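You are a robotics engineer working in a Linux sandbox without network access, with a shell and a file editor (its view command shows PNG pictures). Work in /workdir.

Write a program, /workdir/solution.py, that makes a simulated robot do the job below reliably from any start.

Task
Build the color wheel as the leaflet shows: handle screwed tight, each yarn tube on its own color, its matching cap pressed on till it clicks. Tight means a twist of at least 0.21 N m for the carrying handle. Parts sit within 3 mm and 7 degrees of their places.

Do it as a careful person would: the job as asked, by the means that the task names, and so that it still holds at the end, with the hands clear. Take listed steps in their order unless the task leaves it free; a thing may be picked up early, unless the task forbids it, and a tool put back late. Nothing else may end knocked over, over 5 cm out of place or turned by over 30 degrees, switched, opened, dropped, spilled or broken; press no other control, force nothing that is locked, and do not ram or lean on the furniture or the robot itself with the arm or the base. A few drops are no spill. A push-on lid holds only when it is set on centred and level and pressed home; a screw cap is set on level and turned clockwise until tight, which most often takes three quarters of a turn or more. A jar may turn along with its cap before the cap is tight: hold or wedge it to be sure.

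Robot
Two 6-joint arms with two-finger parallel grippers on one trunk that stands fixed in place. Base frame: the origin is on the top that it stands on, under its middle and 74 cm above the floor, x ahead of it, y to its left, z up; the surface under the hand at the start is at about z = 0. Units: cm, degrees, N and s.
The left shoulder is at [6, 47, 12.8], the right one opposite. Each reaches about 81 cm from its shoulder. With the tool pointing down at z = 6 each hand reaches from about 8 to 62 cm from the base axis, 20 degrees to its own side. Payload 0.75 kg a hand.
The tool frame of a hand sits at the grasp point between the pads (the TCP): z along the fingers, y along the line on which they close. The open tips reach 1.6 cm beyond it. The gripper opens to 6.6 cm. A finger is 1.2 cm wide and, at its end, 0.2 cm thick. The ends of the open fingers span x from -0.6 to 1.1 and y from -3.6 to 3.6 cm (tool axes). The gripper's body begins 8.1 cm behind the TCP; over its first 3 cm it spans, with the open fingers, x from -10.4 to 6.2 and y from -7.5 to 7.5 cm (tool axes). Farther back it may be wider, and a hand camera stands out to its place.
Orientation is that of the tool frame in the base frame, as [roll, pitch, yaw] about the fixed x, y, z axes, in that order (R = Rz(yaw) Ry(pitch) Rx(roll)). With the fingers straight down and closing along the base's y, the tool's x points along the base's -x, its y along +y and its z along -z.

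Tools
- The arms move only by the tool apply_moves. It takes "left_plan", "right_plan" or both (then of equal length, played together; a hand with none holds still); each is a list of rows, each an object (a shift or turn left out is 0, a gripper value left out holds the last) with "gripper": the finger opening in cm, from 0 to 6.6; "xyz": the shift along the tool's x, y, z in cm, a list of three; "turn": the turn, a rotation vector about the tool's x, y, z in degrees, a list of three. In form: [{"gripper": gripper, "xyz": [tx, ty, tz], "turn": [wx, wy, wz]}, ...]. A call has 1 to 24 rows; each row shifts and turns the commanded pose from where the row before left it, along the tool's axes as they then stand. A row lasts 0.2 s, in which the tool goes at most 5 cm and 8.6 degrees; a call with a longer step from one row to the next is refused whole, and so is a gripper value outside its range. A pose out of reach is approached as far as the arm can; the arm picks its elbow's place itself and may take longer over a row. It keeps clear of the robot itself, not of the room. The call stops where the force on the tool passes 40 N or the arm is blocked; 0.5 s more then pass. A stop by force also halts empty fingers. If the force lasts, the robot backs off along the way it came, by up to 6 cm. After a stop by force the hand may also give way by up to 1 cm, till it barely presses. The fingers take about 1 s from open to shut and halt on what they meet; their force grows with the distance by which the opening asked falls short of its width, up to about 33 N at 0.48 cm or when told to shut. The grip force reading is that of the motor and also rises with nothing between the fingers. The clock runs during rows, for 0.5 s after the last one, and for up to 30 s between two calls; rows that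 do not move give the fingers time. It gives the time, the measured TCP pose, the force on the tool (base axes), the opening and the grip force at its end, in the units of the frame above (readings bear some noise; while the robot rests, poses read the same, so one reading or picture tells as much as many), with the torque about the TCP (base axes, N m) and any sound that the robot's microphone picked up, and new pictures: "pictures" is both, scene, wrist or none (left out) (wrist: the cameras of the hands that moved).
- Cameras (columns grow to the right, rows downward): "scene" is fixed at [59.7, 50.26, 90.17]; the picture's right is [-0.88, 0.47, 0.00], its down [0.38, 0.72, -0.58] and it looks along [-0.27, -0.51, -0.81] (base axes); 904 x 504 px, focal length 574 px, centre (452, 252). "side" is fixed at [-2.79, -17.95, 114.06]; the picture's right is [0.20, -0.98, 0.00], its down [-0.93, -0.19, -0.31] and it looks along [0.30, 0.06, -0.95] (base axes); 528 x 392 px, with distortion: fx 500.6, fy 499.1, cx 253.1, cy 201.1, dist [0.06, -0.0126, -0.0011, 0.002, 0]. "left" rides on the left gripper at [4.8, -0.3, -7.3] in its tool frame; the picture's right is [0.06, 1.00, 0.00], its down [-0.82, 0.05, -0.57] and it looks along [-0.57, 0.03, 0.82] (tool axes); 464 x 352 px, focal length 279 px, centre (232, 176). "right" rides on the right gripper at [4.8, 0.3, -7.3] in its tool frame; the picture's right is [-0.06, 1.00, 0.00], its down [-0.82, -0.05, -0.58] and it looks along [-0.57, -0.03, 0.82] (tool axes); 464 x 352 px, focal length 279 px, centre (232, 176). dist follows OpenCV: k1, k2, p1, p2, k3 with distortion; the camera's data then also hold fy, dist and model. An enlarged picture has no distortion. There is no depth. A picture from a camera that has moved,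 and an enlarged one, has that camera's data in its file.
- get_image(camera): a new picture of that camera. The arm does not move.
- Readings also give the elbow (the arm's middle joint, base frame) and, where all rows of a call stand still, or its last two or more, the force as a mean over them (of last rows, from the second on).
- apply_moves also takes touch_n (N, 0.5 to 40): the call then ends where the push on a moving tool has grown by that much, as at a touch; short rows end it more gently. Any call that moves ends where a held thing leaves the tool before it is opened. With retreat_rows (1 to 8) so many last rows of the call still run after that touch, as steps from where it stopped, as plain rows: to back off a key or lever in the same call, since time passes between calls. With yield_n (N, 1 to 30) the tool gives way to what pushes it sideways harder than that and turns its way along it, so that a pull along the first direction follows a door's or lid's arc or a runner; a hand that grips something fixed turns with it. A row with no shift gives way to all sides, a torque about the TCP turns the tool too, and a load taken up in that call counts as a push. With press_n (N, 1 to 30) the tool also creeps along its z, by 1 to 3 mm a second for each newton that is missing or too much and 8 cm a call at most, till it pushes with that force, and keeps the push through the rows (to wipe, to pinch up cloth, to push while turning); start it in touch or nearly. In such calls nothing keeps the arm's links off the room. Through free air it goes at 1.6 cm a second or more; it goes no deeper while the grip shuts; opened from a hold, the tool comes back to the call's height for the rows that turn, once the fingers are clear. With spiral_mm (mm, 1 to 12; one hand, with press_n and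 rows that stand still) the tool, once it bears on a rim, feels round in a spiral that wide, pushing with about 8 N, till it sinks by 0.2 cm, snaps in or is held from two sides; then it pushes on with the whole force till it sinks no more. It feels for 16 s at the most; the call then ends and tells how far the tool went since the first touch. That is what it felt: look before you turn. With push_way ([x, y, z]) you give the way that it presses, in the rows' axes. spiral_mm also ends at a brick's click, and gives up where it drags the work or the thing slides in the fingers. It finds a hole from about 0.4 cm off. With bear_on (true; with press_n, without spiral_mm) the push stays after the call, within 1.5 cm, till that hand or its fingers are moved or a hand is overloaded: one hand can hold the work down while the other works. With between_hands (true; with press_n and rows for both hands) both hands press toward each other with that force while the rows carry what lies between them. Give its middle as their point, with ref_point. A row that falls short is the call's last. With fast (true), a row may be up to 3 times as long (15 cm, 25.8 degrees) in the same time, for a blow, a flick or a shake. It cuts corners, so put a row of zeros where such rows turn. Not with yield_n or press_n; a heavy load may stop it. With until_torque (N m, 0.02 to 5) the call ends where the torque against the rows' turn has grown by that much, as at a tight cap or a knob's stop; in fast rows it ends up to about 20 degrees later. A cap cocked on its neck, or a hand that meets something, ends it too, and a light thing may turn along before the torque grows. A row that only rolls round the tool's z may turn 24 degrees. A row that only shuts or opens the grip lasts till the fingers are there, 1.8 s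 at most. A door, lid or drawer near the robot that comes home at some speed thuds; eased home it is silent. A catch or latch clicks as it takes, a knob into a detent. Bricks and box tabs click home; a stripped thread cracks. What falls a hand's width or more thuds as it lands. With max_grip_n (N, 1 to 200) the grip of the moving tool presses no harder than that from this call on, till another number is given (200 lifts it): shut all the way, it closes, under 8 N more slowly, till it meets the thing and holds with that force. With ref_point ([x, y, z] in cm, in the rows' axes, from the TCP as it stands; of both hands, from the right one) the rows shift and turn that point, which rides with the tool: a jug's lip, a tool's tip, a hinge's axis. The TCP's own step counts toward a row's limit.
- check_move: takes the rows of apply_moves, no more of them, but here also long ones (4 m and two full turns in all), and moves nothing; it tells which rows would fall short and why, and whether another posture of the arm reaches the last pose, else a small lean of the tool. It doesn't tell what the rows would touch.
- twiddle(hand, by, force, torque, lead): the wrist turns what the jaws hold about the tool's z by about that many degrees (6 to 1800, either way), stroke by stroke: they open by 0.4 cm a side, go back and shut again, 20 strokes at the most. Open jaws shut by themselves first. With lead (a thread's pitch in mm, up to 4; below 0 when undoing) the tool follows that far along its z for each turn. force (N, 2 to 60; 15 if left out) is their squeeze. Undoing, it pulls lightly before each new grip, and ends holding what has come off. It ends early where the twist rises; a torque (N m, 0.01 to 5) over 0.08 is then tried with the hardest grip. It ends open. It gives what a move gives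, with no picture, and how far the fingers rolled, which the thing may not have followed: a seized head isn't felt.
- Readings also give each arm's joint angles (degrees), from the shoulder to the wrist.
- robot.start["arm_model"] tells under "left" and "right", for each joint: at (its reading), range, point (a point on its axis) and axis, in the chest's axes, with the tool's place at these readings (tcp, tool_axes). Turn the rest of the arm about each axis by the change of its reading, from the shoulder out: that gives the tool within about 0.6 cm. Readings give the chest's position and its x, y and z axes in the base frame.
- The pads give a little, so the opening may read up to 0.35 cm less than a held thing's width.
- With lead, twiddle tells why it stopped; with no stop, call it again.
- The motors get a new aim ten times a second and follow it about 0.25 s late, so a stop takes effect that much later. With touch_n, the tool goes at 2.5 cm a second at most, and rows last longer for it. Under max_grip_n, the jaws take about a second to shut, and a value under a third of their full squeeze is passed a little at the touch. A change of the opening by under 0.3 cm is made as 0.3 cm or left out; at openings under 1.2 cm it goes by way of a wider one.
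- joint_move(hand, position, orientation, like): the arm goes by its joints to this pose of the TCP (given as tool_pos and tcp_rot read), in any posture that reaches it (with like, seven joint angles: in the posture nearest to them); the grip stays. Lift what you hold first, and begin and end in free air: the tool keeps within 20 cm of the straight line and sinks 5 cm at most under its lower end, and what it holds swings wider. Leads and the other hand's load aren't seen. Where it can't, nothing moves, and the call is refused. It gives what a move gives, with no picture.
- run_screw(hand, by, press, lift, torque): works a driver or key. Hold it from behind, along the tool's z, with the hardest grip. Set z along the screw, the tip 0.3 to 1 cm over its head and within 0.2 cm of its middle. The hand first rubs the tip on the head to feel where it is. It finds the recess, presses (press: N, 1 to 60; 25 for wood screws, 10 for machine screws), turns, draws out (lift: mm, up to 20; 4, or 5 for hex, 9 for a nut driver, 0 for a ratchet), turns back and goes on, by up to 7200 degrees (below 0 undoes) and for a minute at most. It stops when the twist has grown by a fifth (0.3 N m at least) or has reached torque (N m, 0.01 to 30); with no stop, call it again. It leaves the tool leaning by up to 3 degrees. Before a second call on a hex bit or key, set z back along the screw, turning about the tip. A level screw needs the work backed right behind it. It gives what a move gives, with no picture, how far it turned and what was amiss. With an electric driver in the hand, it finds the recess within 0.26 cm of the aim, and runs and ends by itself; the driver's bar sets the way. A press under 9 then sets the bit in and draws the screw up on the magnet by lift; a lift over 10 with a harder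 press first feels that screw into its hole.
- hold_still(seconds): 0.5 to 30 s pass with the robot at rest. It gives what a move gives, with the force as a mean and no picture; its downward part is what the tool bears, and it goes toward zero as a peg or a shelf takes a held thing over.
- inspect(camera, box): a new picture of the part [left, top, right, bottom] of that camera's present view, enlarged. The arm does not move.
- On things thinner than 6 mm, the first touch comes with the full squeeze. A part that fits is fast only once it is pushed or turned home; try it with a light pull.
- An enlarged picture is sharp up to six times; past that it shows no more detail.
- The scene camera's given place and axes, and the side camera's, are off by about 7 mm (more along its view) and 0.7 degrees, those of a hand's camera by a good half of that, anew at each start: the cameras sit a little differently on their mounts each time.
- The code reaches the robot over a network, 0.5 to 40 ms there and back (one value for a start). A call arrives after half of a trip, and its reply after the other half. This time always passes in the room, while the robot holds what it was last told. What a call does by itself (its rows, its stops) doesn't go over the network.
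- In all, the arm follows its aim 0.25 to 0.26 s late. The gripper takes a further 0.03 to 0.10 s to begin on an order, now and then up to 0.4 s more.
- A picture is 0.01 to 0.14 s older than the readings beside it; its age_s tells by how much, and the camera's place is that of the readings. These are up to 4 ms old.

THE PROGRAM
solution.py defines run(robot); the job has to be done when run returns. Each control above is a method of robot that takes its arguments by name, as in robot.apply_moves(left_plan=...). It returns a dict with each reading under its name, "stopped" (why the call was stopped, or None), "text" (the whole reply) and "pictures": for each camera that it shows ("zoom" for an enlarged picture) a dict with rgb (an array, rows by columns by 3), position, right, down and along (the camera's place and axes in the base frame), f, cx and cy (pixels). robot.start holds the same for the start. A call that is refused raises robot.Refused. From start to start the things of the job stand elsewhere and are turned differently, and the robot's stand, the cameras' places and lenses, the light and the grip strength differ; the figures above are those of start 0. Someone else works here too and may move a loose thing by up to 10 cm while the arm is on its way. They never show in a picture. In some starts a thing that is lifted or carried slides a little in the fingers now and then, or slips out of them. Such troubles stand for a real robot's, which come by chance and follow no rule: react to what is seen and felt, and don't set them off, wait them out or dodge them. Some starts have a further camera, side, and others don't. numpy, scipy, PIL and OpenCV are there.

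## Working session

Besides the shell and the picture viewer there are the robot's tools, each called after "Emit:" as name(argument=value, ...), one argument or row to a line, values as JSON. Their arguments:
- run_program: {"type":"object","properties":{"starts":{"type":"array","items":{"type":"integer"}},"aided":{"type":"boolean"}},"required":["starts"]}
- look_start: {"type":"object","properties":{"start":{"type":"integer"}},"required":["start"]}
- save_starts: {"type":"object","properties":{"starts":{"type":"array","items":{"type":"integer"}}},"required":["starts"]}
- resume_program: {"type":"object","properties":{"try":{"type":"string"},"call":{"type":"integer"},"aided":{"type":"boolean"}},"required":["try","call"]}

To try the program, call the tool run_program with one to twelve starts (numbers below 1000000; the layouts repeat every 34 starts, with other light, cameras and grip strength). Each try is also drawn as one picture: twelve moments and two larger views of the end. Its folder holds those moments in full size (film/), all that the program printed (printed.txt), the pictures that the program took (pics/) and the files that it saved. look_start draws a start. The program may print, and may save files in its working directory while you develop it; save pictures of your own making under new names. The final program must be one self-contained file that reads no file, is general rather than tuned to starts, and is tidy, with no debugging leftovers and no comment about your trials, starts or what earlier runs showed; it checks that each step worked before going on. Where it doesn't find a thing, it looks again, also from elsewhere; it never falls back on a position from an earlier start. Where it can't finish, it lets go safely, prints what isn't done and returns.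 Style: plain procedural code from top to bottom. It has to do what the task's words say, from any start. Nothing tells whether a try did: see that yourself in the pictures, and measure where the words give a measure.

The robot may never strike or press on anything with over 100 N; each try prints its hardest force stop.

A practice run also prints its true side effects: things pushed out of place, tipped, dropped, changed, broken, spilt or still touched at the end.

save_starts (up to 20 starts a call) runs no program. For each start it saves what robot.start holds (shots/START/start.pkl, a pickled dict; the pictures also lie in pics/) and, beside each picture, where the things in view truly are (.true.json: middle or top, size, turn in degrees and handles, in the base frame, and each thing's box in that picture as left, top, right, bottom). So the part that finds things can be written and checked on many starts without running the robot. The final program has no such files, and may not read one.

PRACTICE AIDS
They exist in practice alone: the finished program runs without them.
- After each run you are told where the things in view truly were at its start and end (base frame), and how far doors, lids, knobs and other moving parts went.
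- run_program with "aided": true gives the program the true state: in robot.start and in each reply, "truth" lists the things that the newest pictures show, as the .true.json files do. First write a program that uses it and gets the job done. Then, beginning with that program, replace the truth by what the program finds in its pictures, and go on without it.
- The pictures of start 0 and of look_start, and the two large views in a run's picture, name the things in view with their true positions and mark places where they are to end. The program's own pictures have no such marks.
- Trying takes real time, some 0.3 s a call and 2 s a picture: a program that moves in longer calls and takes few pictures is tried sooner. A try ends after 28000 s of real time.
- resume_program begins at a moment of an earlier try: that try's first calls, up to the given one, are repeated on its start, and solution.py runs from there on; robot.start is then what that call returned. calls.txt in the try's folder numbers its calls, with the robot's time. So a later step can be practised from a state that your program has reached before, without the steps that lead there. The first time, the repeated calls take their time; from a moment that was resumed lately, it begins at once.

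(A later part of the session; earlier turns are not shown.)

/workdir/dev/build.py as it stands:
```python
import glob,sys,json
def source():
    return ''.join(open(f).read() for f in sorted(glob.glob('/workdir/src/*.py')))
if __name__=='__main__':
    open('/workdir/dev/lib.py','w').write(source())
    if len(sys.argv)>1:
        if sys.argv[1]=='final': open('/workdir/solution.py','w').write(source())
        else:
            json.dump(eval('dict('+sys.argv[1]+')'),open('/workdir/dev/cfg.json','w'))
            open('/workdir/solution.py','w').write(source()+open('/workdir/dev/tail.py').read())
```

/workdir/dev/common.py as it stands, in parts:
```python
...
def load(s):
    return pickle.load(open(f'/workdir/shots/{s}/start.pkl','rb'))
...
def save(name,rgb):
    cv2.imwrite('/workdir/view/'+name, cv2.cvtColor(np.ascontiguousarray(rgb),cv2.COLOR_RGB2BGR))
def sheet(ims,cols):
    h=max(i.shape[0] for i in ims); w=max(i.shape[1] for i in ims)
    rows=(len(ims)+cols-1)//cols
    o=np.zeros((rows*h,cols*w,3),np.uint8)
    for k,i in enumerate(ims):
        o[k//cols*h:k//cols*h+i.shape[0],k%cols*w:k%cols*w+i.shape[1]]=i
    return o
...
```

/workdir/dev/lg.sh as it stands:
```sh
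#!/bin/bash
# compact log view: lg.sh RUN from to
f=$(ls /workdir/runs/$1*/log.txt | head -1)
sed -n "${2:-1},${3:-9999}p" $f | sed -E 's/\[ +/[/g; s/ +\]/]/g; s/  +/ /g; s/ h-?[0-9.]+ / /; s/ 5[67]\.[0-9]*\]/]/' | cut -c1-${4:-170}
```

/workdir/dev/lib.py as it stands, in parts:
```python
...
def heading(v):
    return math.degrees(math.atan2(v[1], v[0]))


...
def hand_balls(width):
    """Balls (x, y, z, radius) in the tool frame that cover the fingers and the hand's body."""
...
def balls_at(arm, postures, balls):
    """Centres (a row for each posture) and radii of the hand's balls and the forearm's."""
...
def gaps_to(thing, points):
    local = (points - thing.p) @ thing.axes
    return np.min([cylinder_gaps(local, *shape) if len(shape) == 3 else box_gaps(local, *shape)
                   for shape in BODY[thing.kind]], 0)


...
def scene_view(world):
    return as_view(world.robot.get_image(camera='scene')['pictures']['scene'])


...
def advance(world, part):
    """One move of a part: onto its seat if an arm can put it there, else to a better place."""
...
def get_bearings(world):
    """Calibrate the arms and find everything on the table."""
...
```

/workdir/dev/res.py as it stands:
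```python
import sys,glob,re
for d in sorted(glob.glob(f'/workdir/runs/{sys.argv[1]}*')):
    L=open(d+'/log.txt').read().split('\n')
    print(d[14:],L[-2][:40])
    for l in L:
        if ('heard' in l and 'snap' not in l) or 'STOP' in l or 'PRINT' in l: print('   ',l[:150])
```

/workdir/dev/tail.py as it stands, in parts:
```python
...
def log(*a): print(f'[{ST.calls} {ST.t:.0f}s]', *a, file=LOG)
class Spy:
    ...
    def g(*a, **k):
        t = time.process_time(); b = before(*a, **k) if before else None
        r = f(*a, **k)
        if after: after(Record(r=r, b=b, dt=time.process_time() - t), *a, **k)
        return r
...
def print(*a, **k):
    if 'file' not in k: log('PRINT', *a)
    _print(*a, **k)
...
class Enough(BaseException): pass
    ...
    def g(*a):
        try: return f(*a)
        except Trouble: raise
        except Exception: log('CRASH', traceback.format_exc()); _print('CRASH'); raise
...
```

Emit:
run_program(
  starts=[219,221,222,223,225,226,227,228],
  aided=true,
)

```text
start 219: the program ran to its end; ended at 984 s after 837 calls; force stops 0; side effects: none; picture: runs/039_start219/film.png
truly, at the start (base frame, cm): color wheel base middle [26.7, -11.0, 4.3], turned -166.0 degrees; long spacer middle [26.7, -51.6, 2.9], turned 117.0 degrees; tube guide plate middle [41.0, -50.5, 2.4], turned 174.0 degrees; red yarn tube middle [46.4, 17.8, 5.6], turned -140.0 degrees; orange yarn tube middle [43.2, 0.0, 1.2], turned 178.0 degrees; yellow yarn tube middle [28.4, 17.9, 5.6], turned 7.0 degrees; green yarn tube middle [28.5, 13.8, 5.6], turned 99.0 degrees; blue yarn tube middle [37.9, 33.5, 5.6], turned -88.0 degrees; purple yarn tube middle [21.9, 24.5, 5.6], turned 73.0 degrees; carrying handle middle [39.5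, -33.8, 2.3], turned 43.0 degrees; red tube cap middle [18.9, 11.5, 1.3], turned 69.0 degrees; orange tube cap middle [37.2, 9.0, 1.6], turned 12.0 degrees; yellow tube cap middle [28.4, 7.5, 1.6], turned -16.0 degrees; green tube cap middle [23.3, 17.4, 1.6], turned -33.0 degrees; blue tube cap middle [26.0, 33.5, 1.6], turned 128.0 degrees; purple tube cap middle [47.4, 29.9, 1.4], turned -28.0 degrees
truly, at the end (base frame, cm): color wheel base middle [26.7, -11.0, 4.3], turned -166.0 degrees; long spacer middle [26.7, -11.0, 3.1], turned 147.0 degrees; tube guide plate middle [26.7, -11.0, 6.2], turned -166.0 degrees; red yarn tube middle [28.2, -17.0, 5.8], turned 122.0 degrees; orange yarn tube middle [22.3, -15.2, 5.8], turned 133.0 degrees; yellow yarn tube middle [20.8, -9.4, 5.8], turned 35.0 degrees; green yarn tube middle [25.2, -5.0, 5.8], turned 114.0 degrees; blue yarn tube middle [31.1, -6.6, 5.8], turned -132.0 degrees; purple yarn tube middle [32.7, -12.6, 5.8], turned -17.0 degrees; carrying handle middle [26.7, -11.0, 10.5], turned -68.0 degrees; red tube cap middle [28.2, -17.0, 10.0], turned -135.0 degrees; orange tube cap middle [22.3, -15.2, 10.0], turned -47.0 degrees; yellow tube cap middle [20.8, -9.4, 10.0], turned -106.0 degrees; green tube cap middle [25.2, -5.0, 10.0], turned -32.0 degrees; blue tube cap middle [31.1, -6.6, 10.0], turned 33.0 degrees; purple tube cap middle [32.7, -12.6, 10.0], turned -160.0 degrees
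The color wheel is built.

start 221: the program ran to its end; ended at 1237 s after 976 calls; force stops 0; side effects: none; picture: runs/039_start221/film.png
truly, at the start (base frame, cm): color wheel base middle [31.4, -6.5, 4.3], turned -104.0 degrees; long spacer middle [26.3, -24.2, 2.9], turned -48.0 degrees; tube guide plate middle [30.5, -45.0, 2.6], turned 166.0 degrees; red yarn tube middle [31.5, 44.0, 1.2], turned 0.0 degrees; orange yarn tube middle [47.3, 4.6, 1.3], turned 6.0 degrees; yellow yarn tube middle [31.1, 17.3, 5.6], turned 36.0 degrees; green yarn tube middle [45.1, 45.6, 1.2], turned 1.0 degrees; blue yarn tube middle [46.3, 15.0, 5.6], turned 26.0 degrees; purple yarn tube middle [25.1, 19.9, 5.6], turned 25.0 degrees; carrying handle middle [26.9, -31.6, 2.3], turned 101.0 degrees; red tube cap middle [28.9, 24.4, 1.6], turned 86.0 degrees; orange tube cap middle [33.2, 31.7, 1.6], turned 143.0 degrees; yellow tube cap middle [22.0, 11.9, 1.6], turned -74.0 degrees; green tube cap middle [40.0, 10.1, 1.3], turned 75.0 degrees; blue tube cap middle [20.6, 34.2, 1.6], turned -125.0 degrees; purple tube cap middle [30.8, 10.0, 1.3], turned 70.0 degrees
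truly, at the end (base frame, cm): color wheel base middle [31.4, -6.5, 4.3], turned -104.0 degrees; long spacer middle [31.4, -6.6, 3.1], turned -63.0 degrees; tube guide plate middle [31.4, -6.5, 6.2], turned -104.0 degrees; red yarn tube middle [37.4, -8.1, 5.8], turned 45.0 degrees; orange yarn tube middle [33.1, -12.4, 5.8], turned 178.0 degrees; yellow yarn tube middle [27.1, -10.9, 5.8], turned -87.0 degrees; green yarn tube middle [25.3, -5.0, 5.8], turned 64.0 degrees; blue yarn tube middle [29.7, -0.6, 5.8], turned 42.0 degrees; purple yarn tube middle [35.6, -2.1, 5.8], turned 10.0 degrees; carrying handle middle [31.4, -6.5, 10.5], turned -5.0 degrees; red tube cap middle [37.4, -8.1, 10.0], turned -1.0 degrees; orange tube cap middle [33.1, -12.4, 10.0], turned 116.0 degrees; yellow tube cap middle [27.1, -10.9, 10.0], turned -120.0 degrees; green tube cap middle [25.3, -5.0, 10.0], turned 179.0 degrees; blue tube cap middle [29.7, -0.6, 10.0], turned -122.0 degrees; purple tube cap middle [35.6, -2.1, 10.0], turned 177.0 degrees
spacer: the spacer is not where it was
orange tube: something orange has come in the way
orange tube: something orange has come in the way
orange cap: the orange cap is not where it was
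green cap: the green cap has turned in the fingers
The color wheel is built.

start 222: the program ran to its end; ended at 1071 s after 880 calls; force stops 0; side effects: none; picture: runs/039_start222/film.png
truly, at the start (base frame, cm): color wheel base middle [28.3, -11.6, 4.3], turned 180.0 degrees; long spacer middle [41.9, -34.8, 2.9], turned -85.0 degrees; tube guide plate middle [26.8, -50.6, 2.5], turned -84.0 degrees; red yarn tube middle [32.2, 16.9, 5.6], turned 146.0 degrees; orange yarn tube middle [13.7, 8.0, 1.2], turned -90.0 degrees; yellow yarn tube middle [23.6, 26.7, 5.6], turned -59.0 degrees; green yarn tube middle [38.7, 33.1, 5.6], turned 165.0 degrees; blue yarn tube middle [33.0, 10.3, 5.6], turned 140.0 degrees; purple yarn tube middle [43.0, 27.5, 5.6], turned -90.0 degrees; carrying handle middle [43.8, -42.1, 2.3], turned 101.0 degrees; red tube cap middle [27.5, 7.4, 1.6], turned 21.0 degrees; orange tube cap middle [45.3, 5.2, 1.3], turned 35.0 degrees; yellow tube cap middle [47.8, 21.4, 1.3], turned -108.0 degrees; green tube cap middle [19.6, 34.3, 1.2], turned -3.0 degrees; blue tube cap middle [36.4, 5.3, 1.3], turned 178.0 degrees; purple tube cap middle [28.5, 33.4, 1.6], turned -95.0 degrees
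truly, at the end (base frame, cm): color wheel base middle [28.3, -11.6, 4.3], turned 180.0 degrees; long spacer middle [28.3, -11.6, 3.1], turned -89.0 degrees; tube guide plate middle [28.3, -11.6, 6.2], turned -120.0 degrees; red yarn tube middle [28.2, -17.8, 5.8], turned 44.0 degrees; orange yarn tube middle [23.0, -14.7, 5.8], turned -62.0 degrees; yellow yarn tube middle [22.9, -8.6, 5.8], turned -44.0 degrees; green yarn tube middle [28.3, -5.5, 5.8], turned 133.0 degrees; blue yarn tube middle [33.7, -8.5, 5.8], turned -101.0 degrees; purple yarn tube middle [33.7, -14.7, 5.8], turned 179.0 degrees; carrying handle middle [28.3, -11.6, 10.5], turned -132.0 degrees; red tube cap middle [28.2, -17.8, 10.0], turned -9.0 degrees; orange tube cap middle [23.0, -14.7, 10.0], turned -57.0 degrees; yellow tube cap middle [22.9, -8.6, 10.0], turned -152.0 degrees; green tube cap middle [28.3, -5.5, 10.0], turned -166.0 degrees; blue tube cap middle [33.7, -8.5, 10.0], turned 116.0 degrees; purple tube cap middle [33.7, -14.7, 10.0], turned 106.0 degrees
orange tube: the fingers met something on their way to the orange tube
orange tube: the fingers met something on their way to the orange tube
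orange tube: the fingers met something on their way to the orange tube
orange tube: the fingers met something on their way to the orange tube
orange tube: the fingers met something on their way to the orange tube
The color wheel is built.

start 223: the program ran to its end; ended at 1167 s after 936 calls; force stops 0; side effects: none; picture: runs/039_start223/film.png
truly, at the start (base frame, cm): color wheel base middle [33.5, -11.5, 4.3], turned -92.0 degrees; long spacer middle [45.7, -33.0, 2.9], turned 81.0 degrees; tube guide plate middle [27.0, -48.2, 2.4], turned 11.0 degrees; red yarn tube middle [49.2, 0.8, 1.3], turned -171.0 degrees; orange yarn tube middle [30.9, 13.7, 5.6], turned 55.0 degrees; yellow yarn tube middle [34.4, 32.7, 5.6], turned -82.0 degrees; green yarn tube middle [27.3, 8.8, 5.6], turned 76.0 degrees; blue yarn tube middle [34.9, 0.3, 2.0], turned 168.0 degrees; purple yarn tube middle [39.4, 32.8, 5.6], turned 69.0 degrees; carrying handle middle [35.8, -28.3, 2.2], turned -15.0 degrees; red tube cap middle [24.9, 17.5, 1.6], turned 3.0 degrees; orange tube cap middle [44.8, 32.8, 1.6], turned -93.0 degrees; yellow tube cap middle [20.0, 32.8, 1.3], turned -146.0 degrees; green tube cap middle [33.4, 24.9, 1.6], turned 118.0 degrees; blue tube cap middle [22.2, 7.7, 1.6], turned -175.0 degrees; purple tube cap middle [29.8, 32.5, 1.6], turned 4.0 degrees
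truly, at the end (base frame, cm): color wheel base middle [33.4, -11.5, 4.3], turned -92.0 degrees; long spacer middle [33.3, -11.6, 3.1], turned 96.0 degrees; tube guide plate middle [33.4, -11.5, 6.2], turned 28.0 degrees; red yarn tube middle [39.5, -11.7, 5.8], turned -43.0 degrees; orange yarn tube middle [36.3, -16.9, 5.8], turned 42.0 degrees; yellow yarn tube middle [30.1, -16.7, 5.8], turned 155.0 degrees; green yarn tube middle [27.1, -11.3, 5.8], turned 16.0 degrees; blue yarn tube middle [30.4, -6.1, 5.8], turned 128.0 degrees; purple yarn tube middle [36.6, -6.3, 5.8], turned 24.0 degrees; carrying handle middle [33.4, -11.5, 10.5], turned -153.0 degrees; red tube cap middle [39.5, -11.7, 10.0], turned -43.0 degrees; orange tube cap middle [36.3, -16.9, 10.0], turned -89.0 degrees; yellow tube cap middle [30.1, -16.7, 10.0], turned 94.0 degrees; green tube cap middle [27.1, -11.3, 10.0], turned 72.0 degrees; blue tube cap middle [30.4, -6.1, 10.0], turned 92.0 degrees; purple tube cap middle [36.6, -6.3, 10.0], turned 149.0 degrees
red tube: the red tube is not where it was
The color wheel is built.

start 225: the program ran to its end; ended at 1094 s after 887 calls; force stops 0; side effects: none; picture: runs/039_start225/film.png
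truly, at the start (base frame, cm): color wheel base middle [26.2, -9.2, 4.3], turned -81.0 degrees; long spacer middle [26.0, -26.6, 1.5], turned 4.0 degrees; tube guide plate middle [35.6, -48.9, 2.6], turned 75.0 degrees; red yarn tube middle [26.9, 7.2, 5.6], turned 160.0 degrees; orange yarn tube middle [20.5, 20.1, 5.6], turned 167.0 degrees; yellow yarn tube middle [30.7, 29.8, 5.6], turned 75.0 degrees; green yarn tube middle [28.0, 41.1, 1.2], turned 179.0 degrees; blue yarn tube middle [44.9, 32.1, 5.6], turned -179.0 degrees; purple yarn tube middle [38.5, 40.3, 1.2], turned 177.0 degrees; carrying handle middle [34.7, -29.8, 2.2], turned 150.0 degrees; red tube cap middle [25.7, 12.1, 1.6], turned 74.0 degrees; orange tube cap middle [43.8, 7.3, 1.6], turned -156.0 degrees; yellow tube cap middle [47.8, 14.6, 1.3], turned 58.0 degrees; green tube cap middle [18.9, 33.6, 1.2], turned 70.0 degrees; blue tube cap middle [23.3, 27.5, 1.6], turned -90.0 degrees; purple tube cap middle [26.5, 22.1, 1.6], turned 44.0 degrees
truly, at the end (base frame, cm): color wheel base middle [26.2, -9.2, 4.3], turned -81.0 degrees; long spacer middle [26.2, -9.2, 3.1], turned -124.0 degrees; tube guide plate middle [26.2, -9.2, 6.2], turned 99.0 degrees; red yarn tube middle [32.3, -8.2, 5.8], turned 99.0 degrees; orange yarn tube middle [30.1, -14.0, 5.8], turned 17.0 degrees; yellow yarn tube middle [24.0, -14.9, 5.8], turned -38.0 degrees; green yarn tube middle [20.1, -10.2, 5.8], turned -141.0 degrees; blue yarn tube middle [22.4, -4.4, 5.8], turned 166.0 degrees; purple yarn tube middle [28.5, -3.4, 5.8], turned -165.0 degrees; carrying handle middle [26.2, -9.2, 10.5], turned 89.0 degrees; red tube cap middle [32.3, -8.2, 10.0], turned -122.0 degrees; orange tube cap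 middle [30.1, -14.0, 10.0], turned 116.0 degrees; yellow tube cap middle [24.0, -14.9, 10.0], turned 86.0 degrees; green tube cap middle [20.1, -10.2, 10.0], turned -110.0 degrees; blue tube cap middle [22.4, -4.4, 10.0], turned 120.0 degrees; purple tube cap middle [28.5, -3.4, 10.0], turned 14.0 degrees
The color wheel is built.

start 226: the program ran to its end; ended at 1127 s after 921 calls; force stops 0; side effects: none; picture: runs/039_start226/film.png
truly, at the start (base frame, cm): color wheel base middle [27.7, -13.5, 4.3], turned -2.0 degrees; long spacer middle [21.5, -29.8, 2.9], turned 171.0 degrees; tube guide plate middle [36.2, -49.4, 2.6], turned -80.0 degrees; red yarn tube middle [21.0, 0.4, 1.3], turned -3.0 degrees; orange yarn tube middle [30.6, 23.4, 5.6], turned 90.0 degrees; yellow yarn tube middle [48.9, 40.2, 1.2], turned 161.0 degrees; green yarn tube middle [51.7, 33.6, 1.3], turned 96.0 degrees; blue yarn tube middle [33.2, -0.5, 1.7], turned -174.0 degrees; purple yarn tube middle [40.1, 6.9, 5.6], turned 48.0 degrees; carrying handle middle [31.2, -33.4, 2.3], turned 83.0 degrees; red tube cap middle [20.1, 9.3, 1.6], turned -14.0 degrees; orange tube cap middle [39.8, 31.4, 1.6], turned -150.0 degrees; yellow tube cap middle [32.0, 32.9, 1.6], turned 140.0 degrees; green tube cap middle [32.2, 10.5, 1.6], turned -28.0 degrees; blue tube cap middle [20.1, 30.8, 1.6], turned 53.0 degrees; purple tube cap middle [21.2, 24.9, 1.6], turned -70.0 degrees
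truly, at the end (base frame, cm): color wheel base middle [27.7, -13.5, 4.3], turned -2.0 degrees; long spacer middle [27.6, -13.5, 3.1], turned 141.0 degrees; tube guide plate middle [27.7, -13.6, 6.2], turned -62.0 degrees; red yarn tube middle [27.9, -7.3, 5.8], turned -128.0 degrees; orange yarn tube middle [33.1, -10.6, 5.8], turned -11.0 degrees; yellow yarn tube middle [32.9, -16.8, 5.8], turned 124.0 degrees; green yarn tube middle [27.5, -19.7, 5.8], turned 174.0 degrees; blue yarn tube middle [22.2, -16.4, 5.8], turned -175.0 degrees; purple yarn tube middle [22.4, -10.3, 5.8], turned 48.0 degrees; carrying handle middle [27.7, -13.5, 10.5], turned -94.0 degrees; red tube cap middle [27.9, -7.3, 10.0], turned -179.0 degrees; orange tube cap middle [33.1, -10.6, 10.0], turned 150.0 degrees; yellow tube cap middle [32.9, -16.8, 10.0], turned 3.0 degrees; green tube cap middle [27.5, -19.7, 10.0], turned -15.0 degrees; blue tube cap middle [22.2, -16.4, 10.0], turned -36.0 degrees; purple tube cap middle [22.4, -10.3, 10.0], turned 139.0 degrees
blue cap: the blue cap is not where it was
The color wheel is built.

start 227: the program ran to its end; ended at 966 s after 804 calls; force stops 0; side effects: none; picture: runs/039_start227/film.png
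truly, at the start (base frame, cm): color wheel base middle [29.2, -2.4, 4.3], turned 17.0 degrees; long spacer middle [41.8, -24.9, 2.9], turned 122.0 degrees; tube guide plate middle [24.8, -38.7, 2.1], turned 50.0 degrees; red yarn tube middle [30.9, 35.2, 5.6], turned 99.0 degrees; orange yarn tube middle [35.4, 18.6, 5.6], turned -2.0 degrees; yellow yarn tube middle [53.6, 42.8, 1.2], turned -90.0 degrees; green yarn tube middle [25.3, 22.0, 5.6], turned -70.0 degrees; blue yarn tube middle [38.4, 41.5, 5.6], turned -127.0 degrees; purple yarn tube middle [32.5, 29.9, 5.6], turned 95.0 degrees; carrying handle middle [42.2, -37.7, 2.3], turned -177.0 degrees; red tube cap middle [24.5, 15.4, 1.4], turned 96.0 degrees; orange tube cap middle [29.5, 43.5, 1.6], turned 47.0 degrees; yellow tube cap middle [32.0, 23.8, 1.6], turned -122.0 degrees; green tube cap middle [20.1, 24.9, 1.6], turned -179.0 degrees; blue tube cap middle [23.2, 41.8, 1.6], turned 149.0 degrees; purple tube cap middle [24.8, 34.5, 1.6], turned -176.0 degrees
truly, at the end (base frame, cm): color wheel base middle [29.2, -2.4, 4.3], turned 17.0 degrees; long spacer middle [29.2, -2.4, 3.1], turned 122.0 degrees; tube guide plate middle [29.2, -2.4, 6.2], turned 77.0 degrees; red yarn tube middle [27.4, 3.5, 5.8], turned 82.0 degrees; orange yarn tube middle [33.4, 2.1, 5.8], turned 59.0 degrees; yellow yarn tube middle [35.2, -3.8, 5.8], turned 159.0 degrees; green yarn tube middle [31.0, -8.3, 5.8], turned -70.0 degrees; blue yarn tube middle [25.0, -7.0, 5.8], turned 52.0 degrees; purple yarn tube middle [23.1, -1.0, 5.8], turned 111.0 degrees; carrying handle middle [29.2, -2.4, 10.5], turned 63.0 degrees; red tube cap middle [27.4, 3.5, 10.0], turned 157.0 degrees; orange tube cap middle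 [33.4, 2.1, 10.0], turned 80.0 degrees; yellow tube cap middle [35.2, -3.8, 10.0], turned 27.0 degrees; green tube cap middle [31.0, -8.3, 10.0], turned 122.0 degrees; blue tube cap middle [25.0, -7.0, 10.0], turned -30.0 degrees; purple tube cap middle [23.1, -1.0, 10.0], turned -161.0 degrees
The color wheel is built.

start 228: the program ran to its end; ended at 1157 s after 966 calls; force stops 0; side effects: none; picture: runs/039_start228/film.png
truly, at the start (base frame, cm): color wheel base middle [32.8, -8.3, 4.3], turned 97.0 degrees; long spacer middle [16.3, -24.7, 1.5], turned -91.0 degrees; tube guide plate middle [40.4, -43.9, 2.3], turned -23.0 degrees; red yarn tube middle [37.8, 38.4, 5.6], turned -144.0 degrees; orange yarn tube middle [13.8, 13.7, 1.3], turned 92.0 degrees; yellow yarn tube middle [26.0, 38.7, 5.6], turned 28.0 degrees; green yarn tube middle [30.7, 27.5, 5.6], turned 136.0 degrees; blue yarn tube middle [29.1, 43.8, 1.3], turned -178.0 degrees; purple yarn tube middle [43.2, 38.4, 5.6], turned -95.0 degrees; carrying handle middle [45.7, -24.2, 2.2], turned 7.0 degrees; red tube cap middle [46.6, 16.0, 1.6], turned 72.0 degrees; orange tube cap middle [24.7, 21.4, 1.6], turned -1.0 degrees; yellow tube cap middle [21.8, 11.3, 1.6], turned 7.0 degrees; green tube cap middle [20.0, 31.7, 1.6], turned -23.0 degrees; blue tube cap middle [20.3, 37.1, 1.6], turned 113.0 degrees; purple tube cap middle [32.0, 17.1, 1.6], turned -79.0 degrees
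truly, at the end (base frame, cm): color wheel base middle [32.8, -8.3, 4.3], turned 97.0 degrees; long spacer middle [32.8, -8.2, 3.1], turned 108.0 degrees; tube guide plate middle [32.8, -8.3, 6.2], turned 37.0 degrees; red yarn tube middle [26.7, -9.0, 5.8], turned -174.0 degrees; orange yarn tube middle [29.0, -3.4, 5.8], turned -14.0 degrees; yellow yarn tube middle [35.2, -2.5, 5.8], turned -32.0 degrees; green yarn tube middle [39.0, -7.4, 5.8], turned 32.0 degrees; blue yarn tube middle [36.5, -13.2, 5.8], turned -127.0 degrees; purple yarn tube middle [30.4, -14.0, 5.8], turned 114.0 degrees; carrying handle middle [32.8, -8.3, 10.5], turned -109.0 degrees; red tube cap middle [26.7, -9.0, 10.0], turned 72.0 degrees; orange tube cap middle [29.0, -3.4, 10.0], turned -49.0 degrees; yellow tube cap middle [35.2, -2.5, 10.0], turned -9.0 degrees; green tube cap middle [39.0, -7.4, 10.0], turned -104.0 degrees; blue tube cap middle [36.5, -13.2, 10.0], turned 4.0 degrees; purple tube cap middle [30.4, -14.0, 10.0], turned 164.0 degrees
orange cap: the orange cap is not where it was
The color wheel is built.
```

```bash
cd /workdir/dev; python res.py 039; cat ctx.sh; grep -n "orange tube" -A0 ../runs/039_start222/log.txt | sed -n 1,40p | cut -c1-200 | head -40
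```

```text
039_start219 [837 984s] END cpu 72.358125748
    [220 303s] STOP stopped in row 13 (right hand): the torque grew by the amount asked; the commanded pose is now the measured one
    [837 984s] PRINT The color wheel is built.
039_start221 [976 1237s] END cpu 132.418431786
    [82 107s] PRINT spacer: the spacer is not where it was
    [238 335s] STOP stopped in row 10 (right hand): the torque grew by the amount asked; the commanded pose is now the measured one
    [325 442s] PRINT orange tube: something orange has come in the way
    [338 463s] PRINT orange tube: something orange has come in the way
    [696 872s] PRINT orange cap: the orange cap is not where it was
    [911 1129s] PRINT green cap: the green cap has turned in the fingers
    [976 1237s] PRINT The color wheel is built.
039_start222 [880 1070s] END cpu 90.396939845
    [238 347s] STOP stopped in row 24 (right hand): the torque grew by the amount asked; the commanded pose is now the measured one
    [317 431s] PRINT orange tube: the fingers met something on their way to the orange tube
    [325 438s] PRINT orange tube: the fingers met something on their way to the orange tube
    [335 454s] PRINT orange tube: the fingers met something on their way to the orange tube
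    [343 464s] PRINT orange tube: the fingers met something on their way to the orange tube
    [351 472s] PRINT orange tube: the fingers met something on their way to the orange tube
    [880 1070s] PRINT The color wheel is built.
039_start223 [936 1167s] END cpu 99.480983127
    [257 384s] STOP stopped in row 20 (right hand): the torque grew by the amount asked; the commanded pose is now the measured one
    [291 431s] PRINT red tube: the red tube is not where it was
    [936 1167s] PRINT The color wheel is built.
039_start225 [887 1094s] END cpu 88.033523336
    [247 338s] STOP stopped in row 10 (right hand): the torque grew by the amount asked; the commanded pose is now the measured one
    [887 1094s] PRINT The color wheel is built.
039_start226 [921 1127s] END cpu 99.162937211
    [241 334s] STOP stopped in row 11 (right hand): the torque grew by the amount asked; the commanded pose is now the measured one
    [829 1015s] PRINT blue cap: the blue cap is not where it was
    [921 1127s] PRINT The color wheel is built.
039_start227 [804 966s] END cpu 66.187924266
    [223 308s] STOP stopped in row 11 (right hand): the torque grew by the amount asked; the commanded pose is now the measured one
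    [804 966s] PRINT The color wheel is built.
039_start228 [966 1157s] END cpu 95.460232354
    [247 341s] STOP stopped in row 8 (right hand): the torque grew by the amount asked; the commanded pose is now the measured one
    [690 822s] PRINT orange cap: the orange cap is not where it was
    [966 1157s] PRINT The color wheel is built.
#!/bin/bash
bash lg.sh $1 | grep -B${3:-4} -A${4:-4} -- "$2"
6:    orange tube [13.52  7.8   1.46] up[57.3  -0.05  0.51] h-89.8 T[13.7, 8.0, 1.2] t90 
--
106:[311 424s] refit orange tube [13.74  7.82  1.29] up[57.28  0.08  1.36] h-89.8 T[13.7, 8.0, 1.2] t90 sh0.88 d[ 0.22  0.01 -0.17]
--
108:[311 424s] PLAN 1.3s orange tube 
--
111:[313 428s] refit orange tube [13.25  7.8   1.25] up[-57.26   0.34   2.14] h-90.4 T[13.7, 8.0, 1.2] t90 sh0.97 d[-0.49 -0.02 -0.03]
112:[315 429s] refit orange tube [13.4   7.79  1.17] up[-57.3   -0.15  -0.32] h-89.8 T[13.7, 8.0, 1.2] t90 sh0.97 d[ 0.15 -0.01 -0.08]
113:[317 431s] PRINT orange tube: the fingers met something on their way to the orange tube
--
115:[319 433s] PLAN 0.9s orange tube 
--
118:[321 435s] refit orange tube [13.24  7.83  1.29] up[-57.27   0.26   1.79] h-90.8 T[13.7, 8.0, 1.2] t90 sh0.97 d[-0.16  0.04  0.12]
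119:[323 437s] refit orange tube [13.39  7.79  1.18] up[-57.3    0.03  -0.31] h-89.8 T[13.7, 8.0, 1.2] t90 sh0.97 d[ 0.15 -0.04 -0.11]
120:[325 438s] PRINT orange tube: the fingers met something on their way to the orange tube
--
122:[327 440s] PLAN 1.0s orange tube 
--
125:[329 446s] refit orange tube [13.27  7.92  1.23] up[-57.28  -0.75  -1.45] h-89.2 T[13.7, 8.0, 1.2] t90 sh0.90 d[-0.13  0.12  0.05]
126:[329 446s] PLAN 1.3s orange tube 
--
129:[331 452s] refit orange tube [13.26  7.81  1.24] up[-57.3    0.25   0.66] h-90.3 T[13.7, 8.0, 1.2] t90 sh0.92 d[-0.01 -0.1   0.  ]
130:[333 453s] refit orange tube [13.26  7.79  1.24] up[-57.3   -0.15   0.22] h-89.9 T[13.7, 8.0, 1.2] t90 sh0.83 d[ 0.   -0.02  0.  ]
131:[335 454s] PRINT orange tube: the fingers met something on their way to the orange tube
--
133:[337 457s] PLAN 1.8s orange tube 
--
136:[339 460s] refit orange tube [13.26  7.79  1.26] up[-57.28   0.34   1.44] h-90.4 T[13.7, 8.0, 1.2] t90 sh0.97 d[-0.    0.    0.02]
137:[341 462s] refit orange tube [13.45  7.78  1.18] up[-57.29  -0.25  -1.1 ] h-89.5 T[13.7, 8.0, 1.2] t90 sh0.97 d[ 0.18 -0.01 -0.08]
138:[343 464s] PRINT orange tube: the fingers met something on their way to the orange tube
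--
140:[345 466s] PLAN 1.3s orange tube 
--
143:[347 469s] refit orange tube [13.44  7.78  1.28] up[-57.3    0.02  -0.18] h-90.0 T[13.7, 8.0, 1.2] t90 sh0.93 d[-0.01 -0.01  0.1 ]
144:[349 471s] refit orange tube [13.44  7.8   1.21] up[-57.3    0.06   0.51] h-90.2 T[13.7, 8.0, 1.2] t90 sh0.78 d[-0.    0.02 -0.07]
145:[351 472s] PRINT orange tube: the fingers met something on their way to the orange tube
--
147:[353 474s] PLAN 0.7s orange tube 
--
150:[355 479s] refit orange tube [13.29  7.91  1.25] up[-57.29  -0.66  -0.99] h-89.6 T[13.7, 8.0, 1.2] t90 sh0.89 d[-0.15  0.11  0.05]
```

```bash
cd /workdir/dev; bash lg.sh 039_start222 311 375 | grep -v refit | cut -c1-170; bash lg.sh 039_start221 320 352 | cut -c1-170
```

```text
[824 998s] lowered [-0.01 0.02 0.14] F [6.5 7.7 3.5] blue cap [33.16 -8.61 10.04]
[825 998s] heard: snap
[825 998s] pressed False [-1.2 -3.3 9.7] moved [-0.12 -0.07 -0.17] calls 1
[826 1000s] grip right 5.5 -> 5.5
[830 1005s] MEASURED True blue cap [33.21 -8.62 9.94] up[-0.64 1.9] T[33.7, -8.5, 10.0] t0 sh0.77/0.98 n2 [0.04 0.01 -0.06]
[830 1005s] PLAN 3.0s green cap 
 take left c2.8 lean-20 p[19.17 34.18 1.32] w5.5 q[-45. -19. 153. 0. 43. -4.] 
 seat left c1.8 lean-20 p[27.78 -5.56 10.] w4.3 q[-72. 34. 64. 15. 67. 134.]
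[833 1013s] evidence 1.0
[838 1018s] grip left 0 -> 2.94
[846 1031s] gauge 1.0s green cap [27.68 -5.32 12.93] up[-2.24 -0.02] T[28.2, -5.3, 13.0] t4 sh0.66 n3 miss[-0.07 0.24] d[-0.22 0.08 0.04]
[852 1037s] gauge 0.9s green cap [27.79 -5.69 12.02] up[-0.37 -0.25] T[28.3, -5.6, 12.1] t2 sh0.70 n3 miss[0.02 -0.13] d[-0.02 0.03 -0.15]
[858 1043s] lined up [-0.01 -0.02 0.43] calls 6
[861 1045s] lowered [0.1 -0.08 0.51] F [1. -3.6 7.5] green cap [27.88 -5.64 10.41]
[864 1048s] heard: snap
[864 1048s] pressed False [1.4 -1.9 12.2] moved [-0.02 0.11 -0.25] calls 3
[865 1048s] grip left 4.3 -> 4.33
[869 1054s] MEASURED True green cap [27.85 -5.64 9.95] up[0.21 -1.08] T[28.3, -5.5, 10.0] t0 sh0.73/0.97 n2 [0.07 -0.08 -0.05]
[878 1065s] MEASURED True green cap [27.81 -5.61 9.96] up[-0.29 -0.37] T[28.3, -5.5, 10.0] t0 sh0.82/0.96 n4 [0.03 -0.05 -0.04]
[878 1065s] MEASURED True blue cap [33.2 -8.61 9.97] up[-0.77 0.01] T[33.7, -8.5, 10.0] t0 sh0.80/0.96 n4 [0.03 0.03 -0.03]
[878 1065s] MEASURED True purple cap [33.2 -14.85 9.98] up[-1.4 0.08] T[33.7, -14.7, 10.0] t0 sh0.76/0.99 n4 [0. -0.01 -0.02]
[878 1065s] MEASURED True yellow cap [22.43 -8.71 9.99] up[-0.2 -1.16] T[22.9, -8.6, 10.0] t0 sh0.73/0.97 n4 [0. -0.02 -0.01]
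[878 1065s] MEASURED True orange cap [22.49 -14.83 9.99] up[-0.06 -0.31] T[23.0, -14.7, 10.0] t0 sh0.77/0.99 n4 [0.03 0.06 -0.01]
[878 1065s] MEASURED True red cap [27.8 -17.94 9.99] up[0.07 0.56] T[28.2, -17.8, 10.0] t0 sh0.73/0.98 n4 [-0.05 0.02 -0.01]
[878 1065s] MEASURED True handle [27.8 -11.73 10.43] up[-0.23 0.28] T[28.3, -11.6, 10.5] t0 sh0.73/0.97 n4 [-0.01 0.04 -0.07]
[880 1070s] PRINT The color wheel is built.
[880 1070s] END cpu 90.396939845
[857 1065s] gauge 0.4s blue cap [29.38 -0.74 12.2] up[0.05 -0.17] T[29.6, -0.6, 12.2] t1 sh0.69 n3 miss[-0.01 -0.] d[-0.04 -0.02 -0.04]
[859 1067s] lined up [-0.02 -0.05 0.96] calls 2
[863 1070s] lowered [0.06 -0.07 0.15] F [3.1 -5.5 8.5] blue cap [29.45 -0.81 10.05]
[864 1071s] heard: snap
[864 1071s] pressed False [-2.1 5.7 7.8] moved [-0.08 0.13 -0.05] calls 1
[865 1072s] grip left 5.5 -> 5.53
[869 1076s] MEASURED True blue cap [29.44 -0.81 10.01] up[0.66 -1.17] T[29.7, -0.6, 10.0] t0 sh0.76/0.98 n2 [0.05 -0.07 0.01]
[869 1076s] PLAN 0.1s green cap 
 take left c0.3 lean-20 p[39.79 9.7 1.31] w5.5 q[-49. 38. 72. 2. 72. -140.] 
 seat left c0.8 lean-20 p[25.11 -5.22 10.] w5.5 q[-77. 36. 62. 18. 74. 115.]
[871 1080s] refit green cap [39.82 10.04 1.04] up[-0.2 -19.62 53.83] T[40.0, 10.0, 1.3] t21 sh0.95 d[0.03 0.35 -0.27]
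[871 1080s] evidence 1.0
[873 1081s] refit green cap [39.85 10.05 1.02] up[0.18 -19.35 53.93] T[40.0, 10.0, 1.3] t21 sh0.95 d[0.03 0. -0.02]
[876 1084s] grip left 0 -> 2.94
[885 1101s] anchor left None
[885 1101s] gauge 1.2s green cap [25.03 -5.05 13.19] up[8.37 -2.52] T[25.5, -5.1, 13.2] t3 sh0.23 n2 miss[-0.2 0.21] d[-0.15 0.21 0.29]
[891 1108s] anchor left None
[891 1108s] gauge 0.9s green cap [25.13 -5.24 12.1] up[-3.59 0.57] T[25.5, -5.2, 12.1] t6 sh0.71 n2 miss[0.06 -0.03] d[-0.01 -0.03 -0.15]
[901 1118s] lined up [0.05 0.02 0.81] calls 10
[904 1120s] lowered [0.09 -0.1 1.17] F [0.9 -0.9 7.3] green cap [25.21 -5.33 11.07]
[911 1129s] anchor left None
[911 1129s] PRINT green cap: the green cap has turned in the fingers
[913 1131s] PLAN 25.1s green cap 
 take held 
 put left c2.0 lean-34 p[12. 4. 1.32] w5.5 q[-83. 33. 84. 3. 75. 7.]
[916 1163s] inhand green cap [12.2 3.97 4.13] up[-0.24 21.33 53.18] T[12.5, 4.2, 4.4] t18 sh0.86 d[-0.06 0.14 0.16] 0.4
[924 1169s] lowered [0.03 -0.05 0.59] F [-2. 6.8 5.2] green cap [12.04 3.94 1.11]
[925 1170s] grip left 5.5 -> 5.49
[926 1172s] PLAN 0.3s green cap 
 take right c1.5 lean-0 p[12.03 3.53 0.58] w5.5 q[83. 38. 73. 0. 68. -7.] 
 seat right c0.4 lean-0 p[25.11 -5.22 10.] w5.5 q[65. 23. 81. 0. 76. 50.]
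[929 1180s] refit green cap [12.34 3.81 0.68] up[-0.02 -0.01] T[12.6, 4.0, 0.8] t0 sh0.93 d[0.31 0.28 0.1]
[929 1180s] evidence 1.1
```

```bash
cd /workdir/dev; cat > lg.sh <<'EOF'
#!/bin/bash
# lg.sh RUN fromcall tocall
awk -v a=${2:-0} -v b=${3:-99999} '/^\[[0-9]+ /{c=substr($1,2)+0} c>=a&&c<=b' /workdir/runs/$1*/log.txt | sed -E 's/\[ +/[/g; s/ +/ /g; s/ \]/]/g; s/ h-?[0-9.]+ / /'
EOF
bash lg.sh 039_start222 311 365 | grep -v refit | cut -c1-150; bash lg.sh 039_start221 320 345 | cut -c1-150
```

```text
[311 424s] evidence -3.02
[311 424s] PLAN 1.3s orange tube 
 take left c5.9 lean-60 p[13.74 7.82 1.29] w3.7 q[-98. 16. 120. 49. 46. -138.] 
 put left c1.4 lean-60 p[10. -8. 4.75] w4.9 q[-68. 33. 93. -76. 55. -64.]
[317 431s] PRINT orange tube: the fingers met something on their way to the orange tube
[318 431s] grip left 3.7 -> 3.76
[319 433s] PLAN 0.9s orange tube 
 take left c9.0 lean-60 p[13.4 7.79 1.17] w3.7 q[-98. 16. 120. 48. 45. -137.] 
 put left c1.4 lean-60 p[10. -8. 4.75] w4.9 q[-68. 33. 93. -76. 55. -64.]
[325 438s] PRINT orange tube: the fingers met something on their way to the orange tube
[326 439s] grip left 3.7 -> 3.74
[327 440s] PLAN 1.0s orange tube 
 take left c6.9 lean60 p[13.39 7.79 1.18] w4.9 q[-91. 15. 120. 50. 42. 47.] 
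 put left c1.2 lean60 p[12. -4. 4.75] w4.9 q[-67. 29. 112. -98. 44. 135.]
[329 446s] PLAN 1.3s orange tube 
 take left c10.5 lean-45 p[13.27 7.92 1.23] w3.7 q[-99. 22. 118. 63. 57. -151.] 
 put left c1.9 lean-45 p[16. 8. 4.75] w4.9 q[-83. 48. 65. 16. 109. 21.]
[335 454s] PRINT orange tube: the fingers met something on their way to the orange tube
[336 455s] grip left 3.7 -> 3.8
[337 457s] PLAN 1.8s orange tube 
 take left c13.1 lean-60 p[13.26 7.79 1.24] w3.7 q[-98. 16. 119. 47. 45. -136.] 
 put left c1.4 lean-60 p[10. -8. 4.75] w4.9 q[-68. 33. 93. -76. 55. -64.]
[343 464s] PRINT orange tube: the fingers met something on their way to the orange tube
[344 464s] grip left 3.7 -> 3.84
[345 466s] PLAN 1.3s orange tube 
 take left c15.3 lean-45 p[13.45 7.78 1.18] w3.7 q[-98. 22. 118. 63. 56. -150.] 
 put left c1.9 lean-45 p[16. 8. 4.75] w4.9 q[-83. 48. 65. 16. 109. 21.]
[351 472s] PRINT orange tube: the fingers met something on their way to the orange tube
[352 473s] grip left 3.7 -> 3.8
[353 474s] PLAN 0.7s orange tube 
 take left c6.4 lean60 p[13.44 7.8 1.21] w4.9 q[-91. 15. 120. 49. 41. 48.] 
 put left c1.2 lean60 p[12. -4. 4.75] w4.9 q[-67. 29. 112. -98. 44. 135.]
[360 484s] grip left 0 -> 2.37
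[363 489s] inhand orange tube [11.94 -4.37 7.84] up[1.17 2.67 57.23] T[12.5, -4.0, 7.9] t0 sh0.86 d[-0.05 -0.03 0.28] 3.2
[322 437s] grip left 0 -> 2.36
[325 442s] inhand orange tube [10.19 7.97 4.04] up[57.3 0.24 0.55] T[10.2, 8.2, 4.3] t89 sh0.85 d[-0.21 -0.04 0.45] 0.6
[325 442s] PRINT orange tube: something orange has come in the way
[335 453s] detect 0.2s 
 orange cap [31.25 -6.7 7.15] up[0. 0. 57.3] T[33.2, 31.7, 1.6] t0
[335 453s] PLAN 1.6s orange tube 
 take held 
 put left c0.4 lean109 p[18. 4. 1.25] w4.9 q[-70. 25. 98. -23. 52. 79.]
[338 463s] inhand orange tube [18.01 4.14 4.27] up[-40.53 -40.5 -0.46] T[18.5, 4.4, 4.4] t89 sh0.93 d[0.1 -0.03 -0.1] 0.7
[338 463s] PRINT orange tube: something orange has come in the way
```

```bash
cd /workdir/dev; cat sh2.py; cat pv.py | head -30; grep -n "" ../runs/039_start222/calls.txt | sed -n 311,318p; ls ../runs/039_start222/pics | grep png | wc -l; ls ../runs/039_start222/*refit* | sed -n 1,40p | xargs -n1 basename | tr '\n' ' '
```

```text
import sys,glob,cv2,numpy as np, common as cm
run=glob.glob(f'/workdir/runs/{sys.argv[1]}*')[0]
ims=[]
for n in sys.argv[2:]:
    for f in sorted(glob.glob(f'{run}/pics/{int(n):03d}_*.png')):
        im=cv2.imread(f)[:,:,::-1]; im=cv2.resize(im,(464,352) if im.shape[1]<800 or 'zoom' in f else (464,259),interpolation=cv2.INTER_AREA).copy()
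        cv2.putText(im,n,(5,20),0,0.6,(255,0,255),2); ims.append(im)
cm.save('s1.png',cm.sheet(ims,3))
from vis import *
import glob,json,sys
def first_state(run):
    return pickle.load(open(sorted(glob.glob(f'/workdir/runs/{run}/state_*.pkl'))[0],'rb'))
def load_views(run,w,nums):
    V=[]
    for n in nums:
        for f in glob.glob(f'/workdir/runs/{run}/pics/{n:03d}_*.png'):
            name=f.split('_')[-1][:-4]
            if name not in('left','right'): continue
            j=json.load(open(f[:-4]+'.json')); j['rgb']=cv2.imread(f)[:,:,::-1].copy()
            arm=w.arms[name=='right']; arm.motors=np.array([0,0,90,0,80,0.]); arm.width=6.6
            v=hand_view(arm,j); v.n=n; V.append(v)
    return V
311:311 423.8 s inspect
312:312 427.7 s apply_moves
313:313 427.7 s get_image
314:314 428.9 s apply_moves
315:315 428.9 s get_image
316:316 429.9 s apply_moves
317:317 430.6 s apply_moves
318:318 431.3 s apply_moves
214
0061_refit.pkl 0063_refit.pkl 0065_refit.pkl 0067_refit.pkl 0084_refit.pkl 0086_refit.pkl 0132_refit.pkl 0134_refit.pkl 0167_refit.pkl 0169_refit.pkl 0250_refit.pkl 0252_refit.pkl 0272_refit.pkl 0274_refit.pkl 0311_refit.pkl 0313_refit.pkl 0315_refit.pkl 0321_refit.pkl 0323_refit.pkl 0329_refit.pkl 0331_refit.pkl 0333_refit.pkl 0339_refit.pkl 0341_refit.pkl 0347_refit.pkl 0349_refit.pkl 0355_refit.pkl 0357_refit.pkl 0376_refit.pkl 0378_refit.pkl 0415_refit.pkl 0417_refit.pkl 0459_refit.pkl 0461_refit.pkl 0481_refit.pkl 0483_refit.pkl 0525_refit.pkl 0527_refit.pkl 0568_refit.pkl 0570_refit.pkl 
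```

```bash
cd /workdir/dev; cat > r4.py <<'EOF'
# r4.py RUN n... : raw refit views
import sys,glob,pickle,cv2,numpy as np,common as cm, lib
ims=[]
for n in sys.argv[2:]:
    D=pickle.load(open(glob.glob(f'/workdir/runs/{sys.argv[1]}*/{int(n):04d}_refit.pkl')[0],'rb'))
    im=D['views'][0].rgb.copy(); cv2.putText(im,n,(5,20),0,0.6,(255,0,255),2); ims.append(im)
cm.save('s1.png',cm.sheet(ims,3))
EOF
python r4.py 039_start222 313 315 333 349 355 357; python - <<'EOF'
import pickle,lib
from lib import *
w=pickle.load(open('/workdir/runs/039_start222/state_0319.pkl','rb'))
for f in w.fixtures: print(f.kind,f.p.round(1),round(heading(f.axes[:,0])))
print([a.error.round(2) for a in w.arms])
EOF
```

```text
pole [0. 0. 0.] 0
arm base [ 6. 47.  0.] 0
arm base [  6. -47.   0.] 0
wheel [ 27.8 -11.8   0. ] 0
board [32.9 19.9  0. ] -1
racks [32.9 19.9  0. ] -1
board [ 32.1 -42.7   0. ] -2
pegs [ 32.1 -42.7   0. ] -2
leaflet [ 48.7 -14.5   0. ] 1
[array([ 0.74, -0.23, -0.02, -2.49,  0.97, -2.  ,  0.03,  0.14,  0.06,
       -0.55, -0.27,  0.4 , -0.03,  0.12, -0.01, -0.02]), array([ 0.15,  0.04, -0.12, -0.28,  1.3 , -3.44, -0.03, -0.14,  0.  ,
       -0.81,  0.07,  1.18,  0.1 , -0.89, -0.02, -0.02])]
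```

View /workdir/view/s1.png

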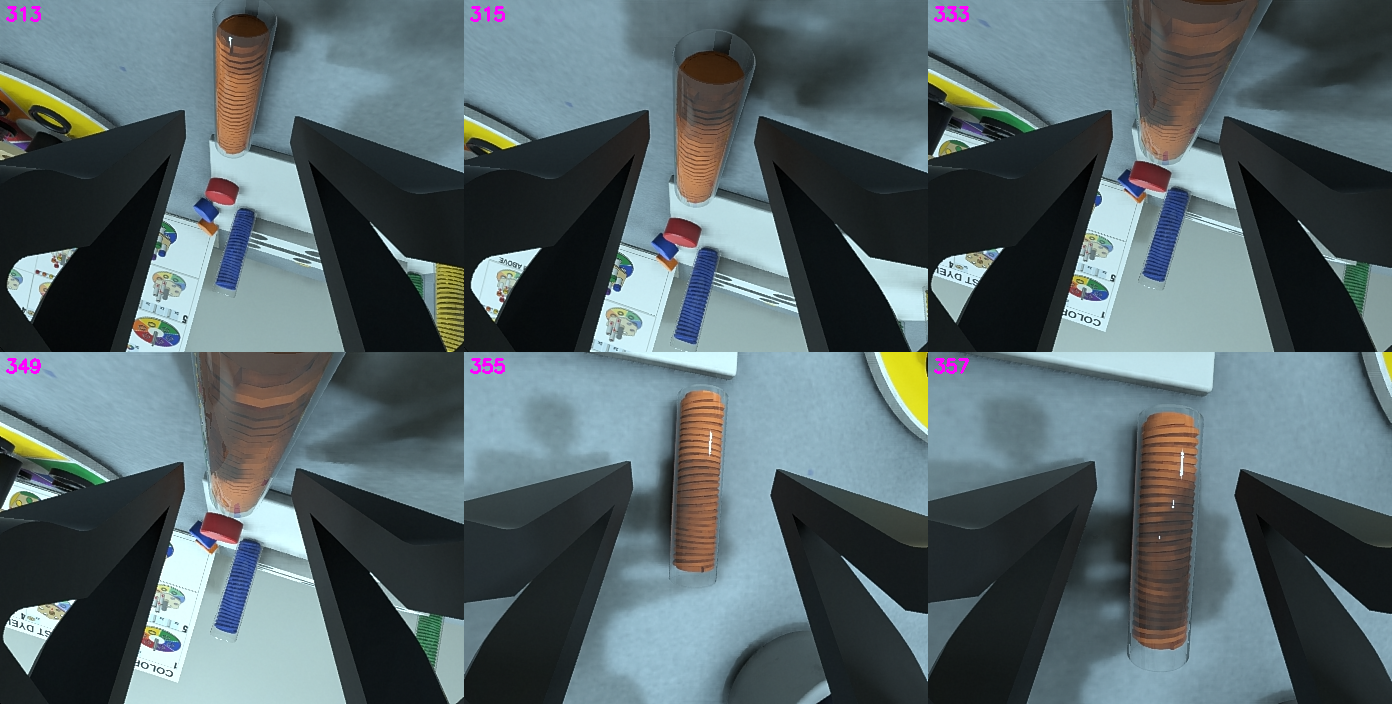

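```bash
cd /workdir/dev; cat > h_txt.py <<'EOF'
_play=play
def play(arm,rows,**o):
    r=_play(arm,rows,**o); log('PLAY',len(rows),'F',arm.force,'p',arm.p,'|',[l for l in r['text'].split('\n') if not l.startswith(('left_','right_','chest','time'))]); return r
def build(world):
    get_bearings(world)
    part=[p for p in world.parts if p.name=='orange tube'][0]
    try: advance(world,part)
    except Trouble as t:
        log(t); arm=world.arms[0]
        c,r=balls_at(arm,[arm.q],hand_balls(arm.width)); g=gaps_to(world.fixtures[0],c[0])-r; log('pole gap',g.min(),c[0][g.argmin()], 'floor',(c[0][:,2]-r).min())
        scene_view(world)
        if 'side' in world.robot.start['pictures']: world.robot.get_image(camera='side')
    raise Enough
EOF
python build.py "state='/workdir/runs/039_start222/state_0319.pkl',hook='/workdir/dev/h_txt.py'"
```

```text
(no output)
```

Emit:
resume_program(
  try="039_start222",
  call=319,
  aided=true,
)

```text
start 222: the program ran to its end; ended at 439 s after 7 calls; force stops 0; side effects: none; picture: runs/040_start222/film.png
truly, at the start (base frame, cm): color wheel base middle [28.3, -11.6, 4.3], turned 180.0 degrees; long spacer middle [41.9, -34.8, 2.9], turned -85.0 degrees; tube guide plate middle [26.8, -50.6, 2.5], turned -84.0 degrees; red yarn tube middle [32.2, 16.9, 5.6], turned 146.0 degrees; orange yarn tube middle [13.7, 8.0, 1.2], turned -90.0 degrees; yellow yarn tube middle [23.6, 26.7, 5.6], turned -59.0 degrees; green yarn tube middle [38.7, 33.1, 5.6], turned 165.0 degrees; blue yarn tube middle [33.0, 10.3, 5.6], turned 140.0 degrees; purple yarn tube middle [43.0, 27.5, 5.6], turned -90.0 degrees; carrying handle middle [43.8, -42.1, 2.3], turned 101.0 degrees; red tube cap middle [27.5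, 7.4, 1.6], turned 21.0 degrees; orange tube cap middle [45.3, 5.2, 1.3], turned 35.0 degrees; yellow tube cap middle [47.8, 21.4, 1.3], turned -108.0 degrees; green tube cap middle [19.6, 34.3, 1.2], turned -3.0 degrees; blue tube cap middle [36.4, 5.3, 1.3], turned 178.0 degrees; purple tube cap middle [28.5, 33.4, 1.6], turned -95.0 degrees
truly, at the end (base frame, cm): color wheel base middle [28.3, -11.6, 4.3], turned 180.0 degrees; long spacer middle [28.3, -11.6, 3.1], turned -89.0 degrees; tube guide plate middle [28.3, -11.6, 6.2], turned -120.0 degrees; red yarn tube middle [28.2, -17.9, 5.8], turned 43.0 degrees; orange yarn tube middle [13.7, 8.0, 1.2], turned -90.0 degrees; yellow yarn tube middle [23.6, 26.7, 5.6], turned -59.0 degrees; green yarn tube middle [38.7, 33.1, 5.6], turned 165.0 degrees; blue yarn tube middle [33.0, 10.3, 5.6], turned 140.0 degrees; purple yarn tube middle [43.0, 27.5, 5.6], turned -90.0 degrees; carrying handle middle [28.3, -11.6, 10.5], turned -132.0 degrees; red tube cap middle [27.5, 7.4, 1.6], turned 21.0 degrees; orange tube cap middle [45.3, 5.2, 1.3], turned 35.0 degrees; yellow tube cap middle [47.8, 21.4, 1.3], turned -108.0 degrees; green tube cap middle [19.6, 34.3, 1.2], turned -3.0 degrees; blue tube cap middle [36.4, 5.3, 1.3], turned 178.0 degrees; purple tube cap middle [28.5, 33.4, 1.6], turned -95.0 degrees
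```

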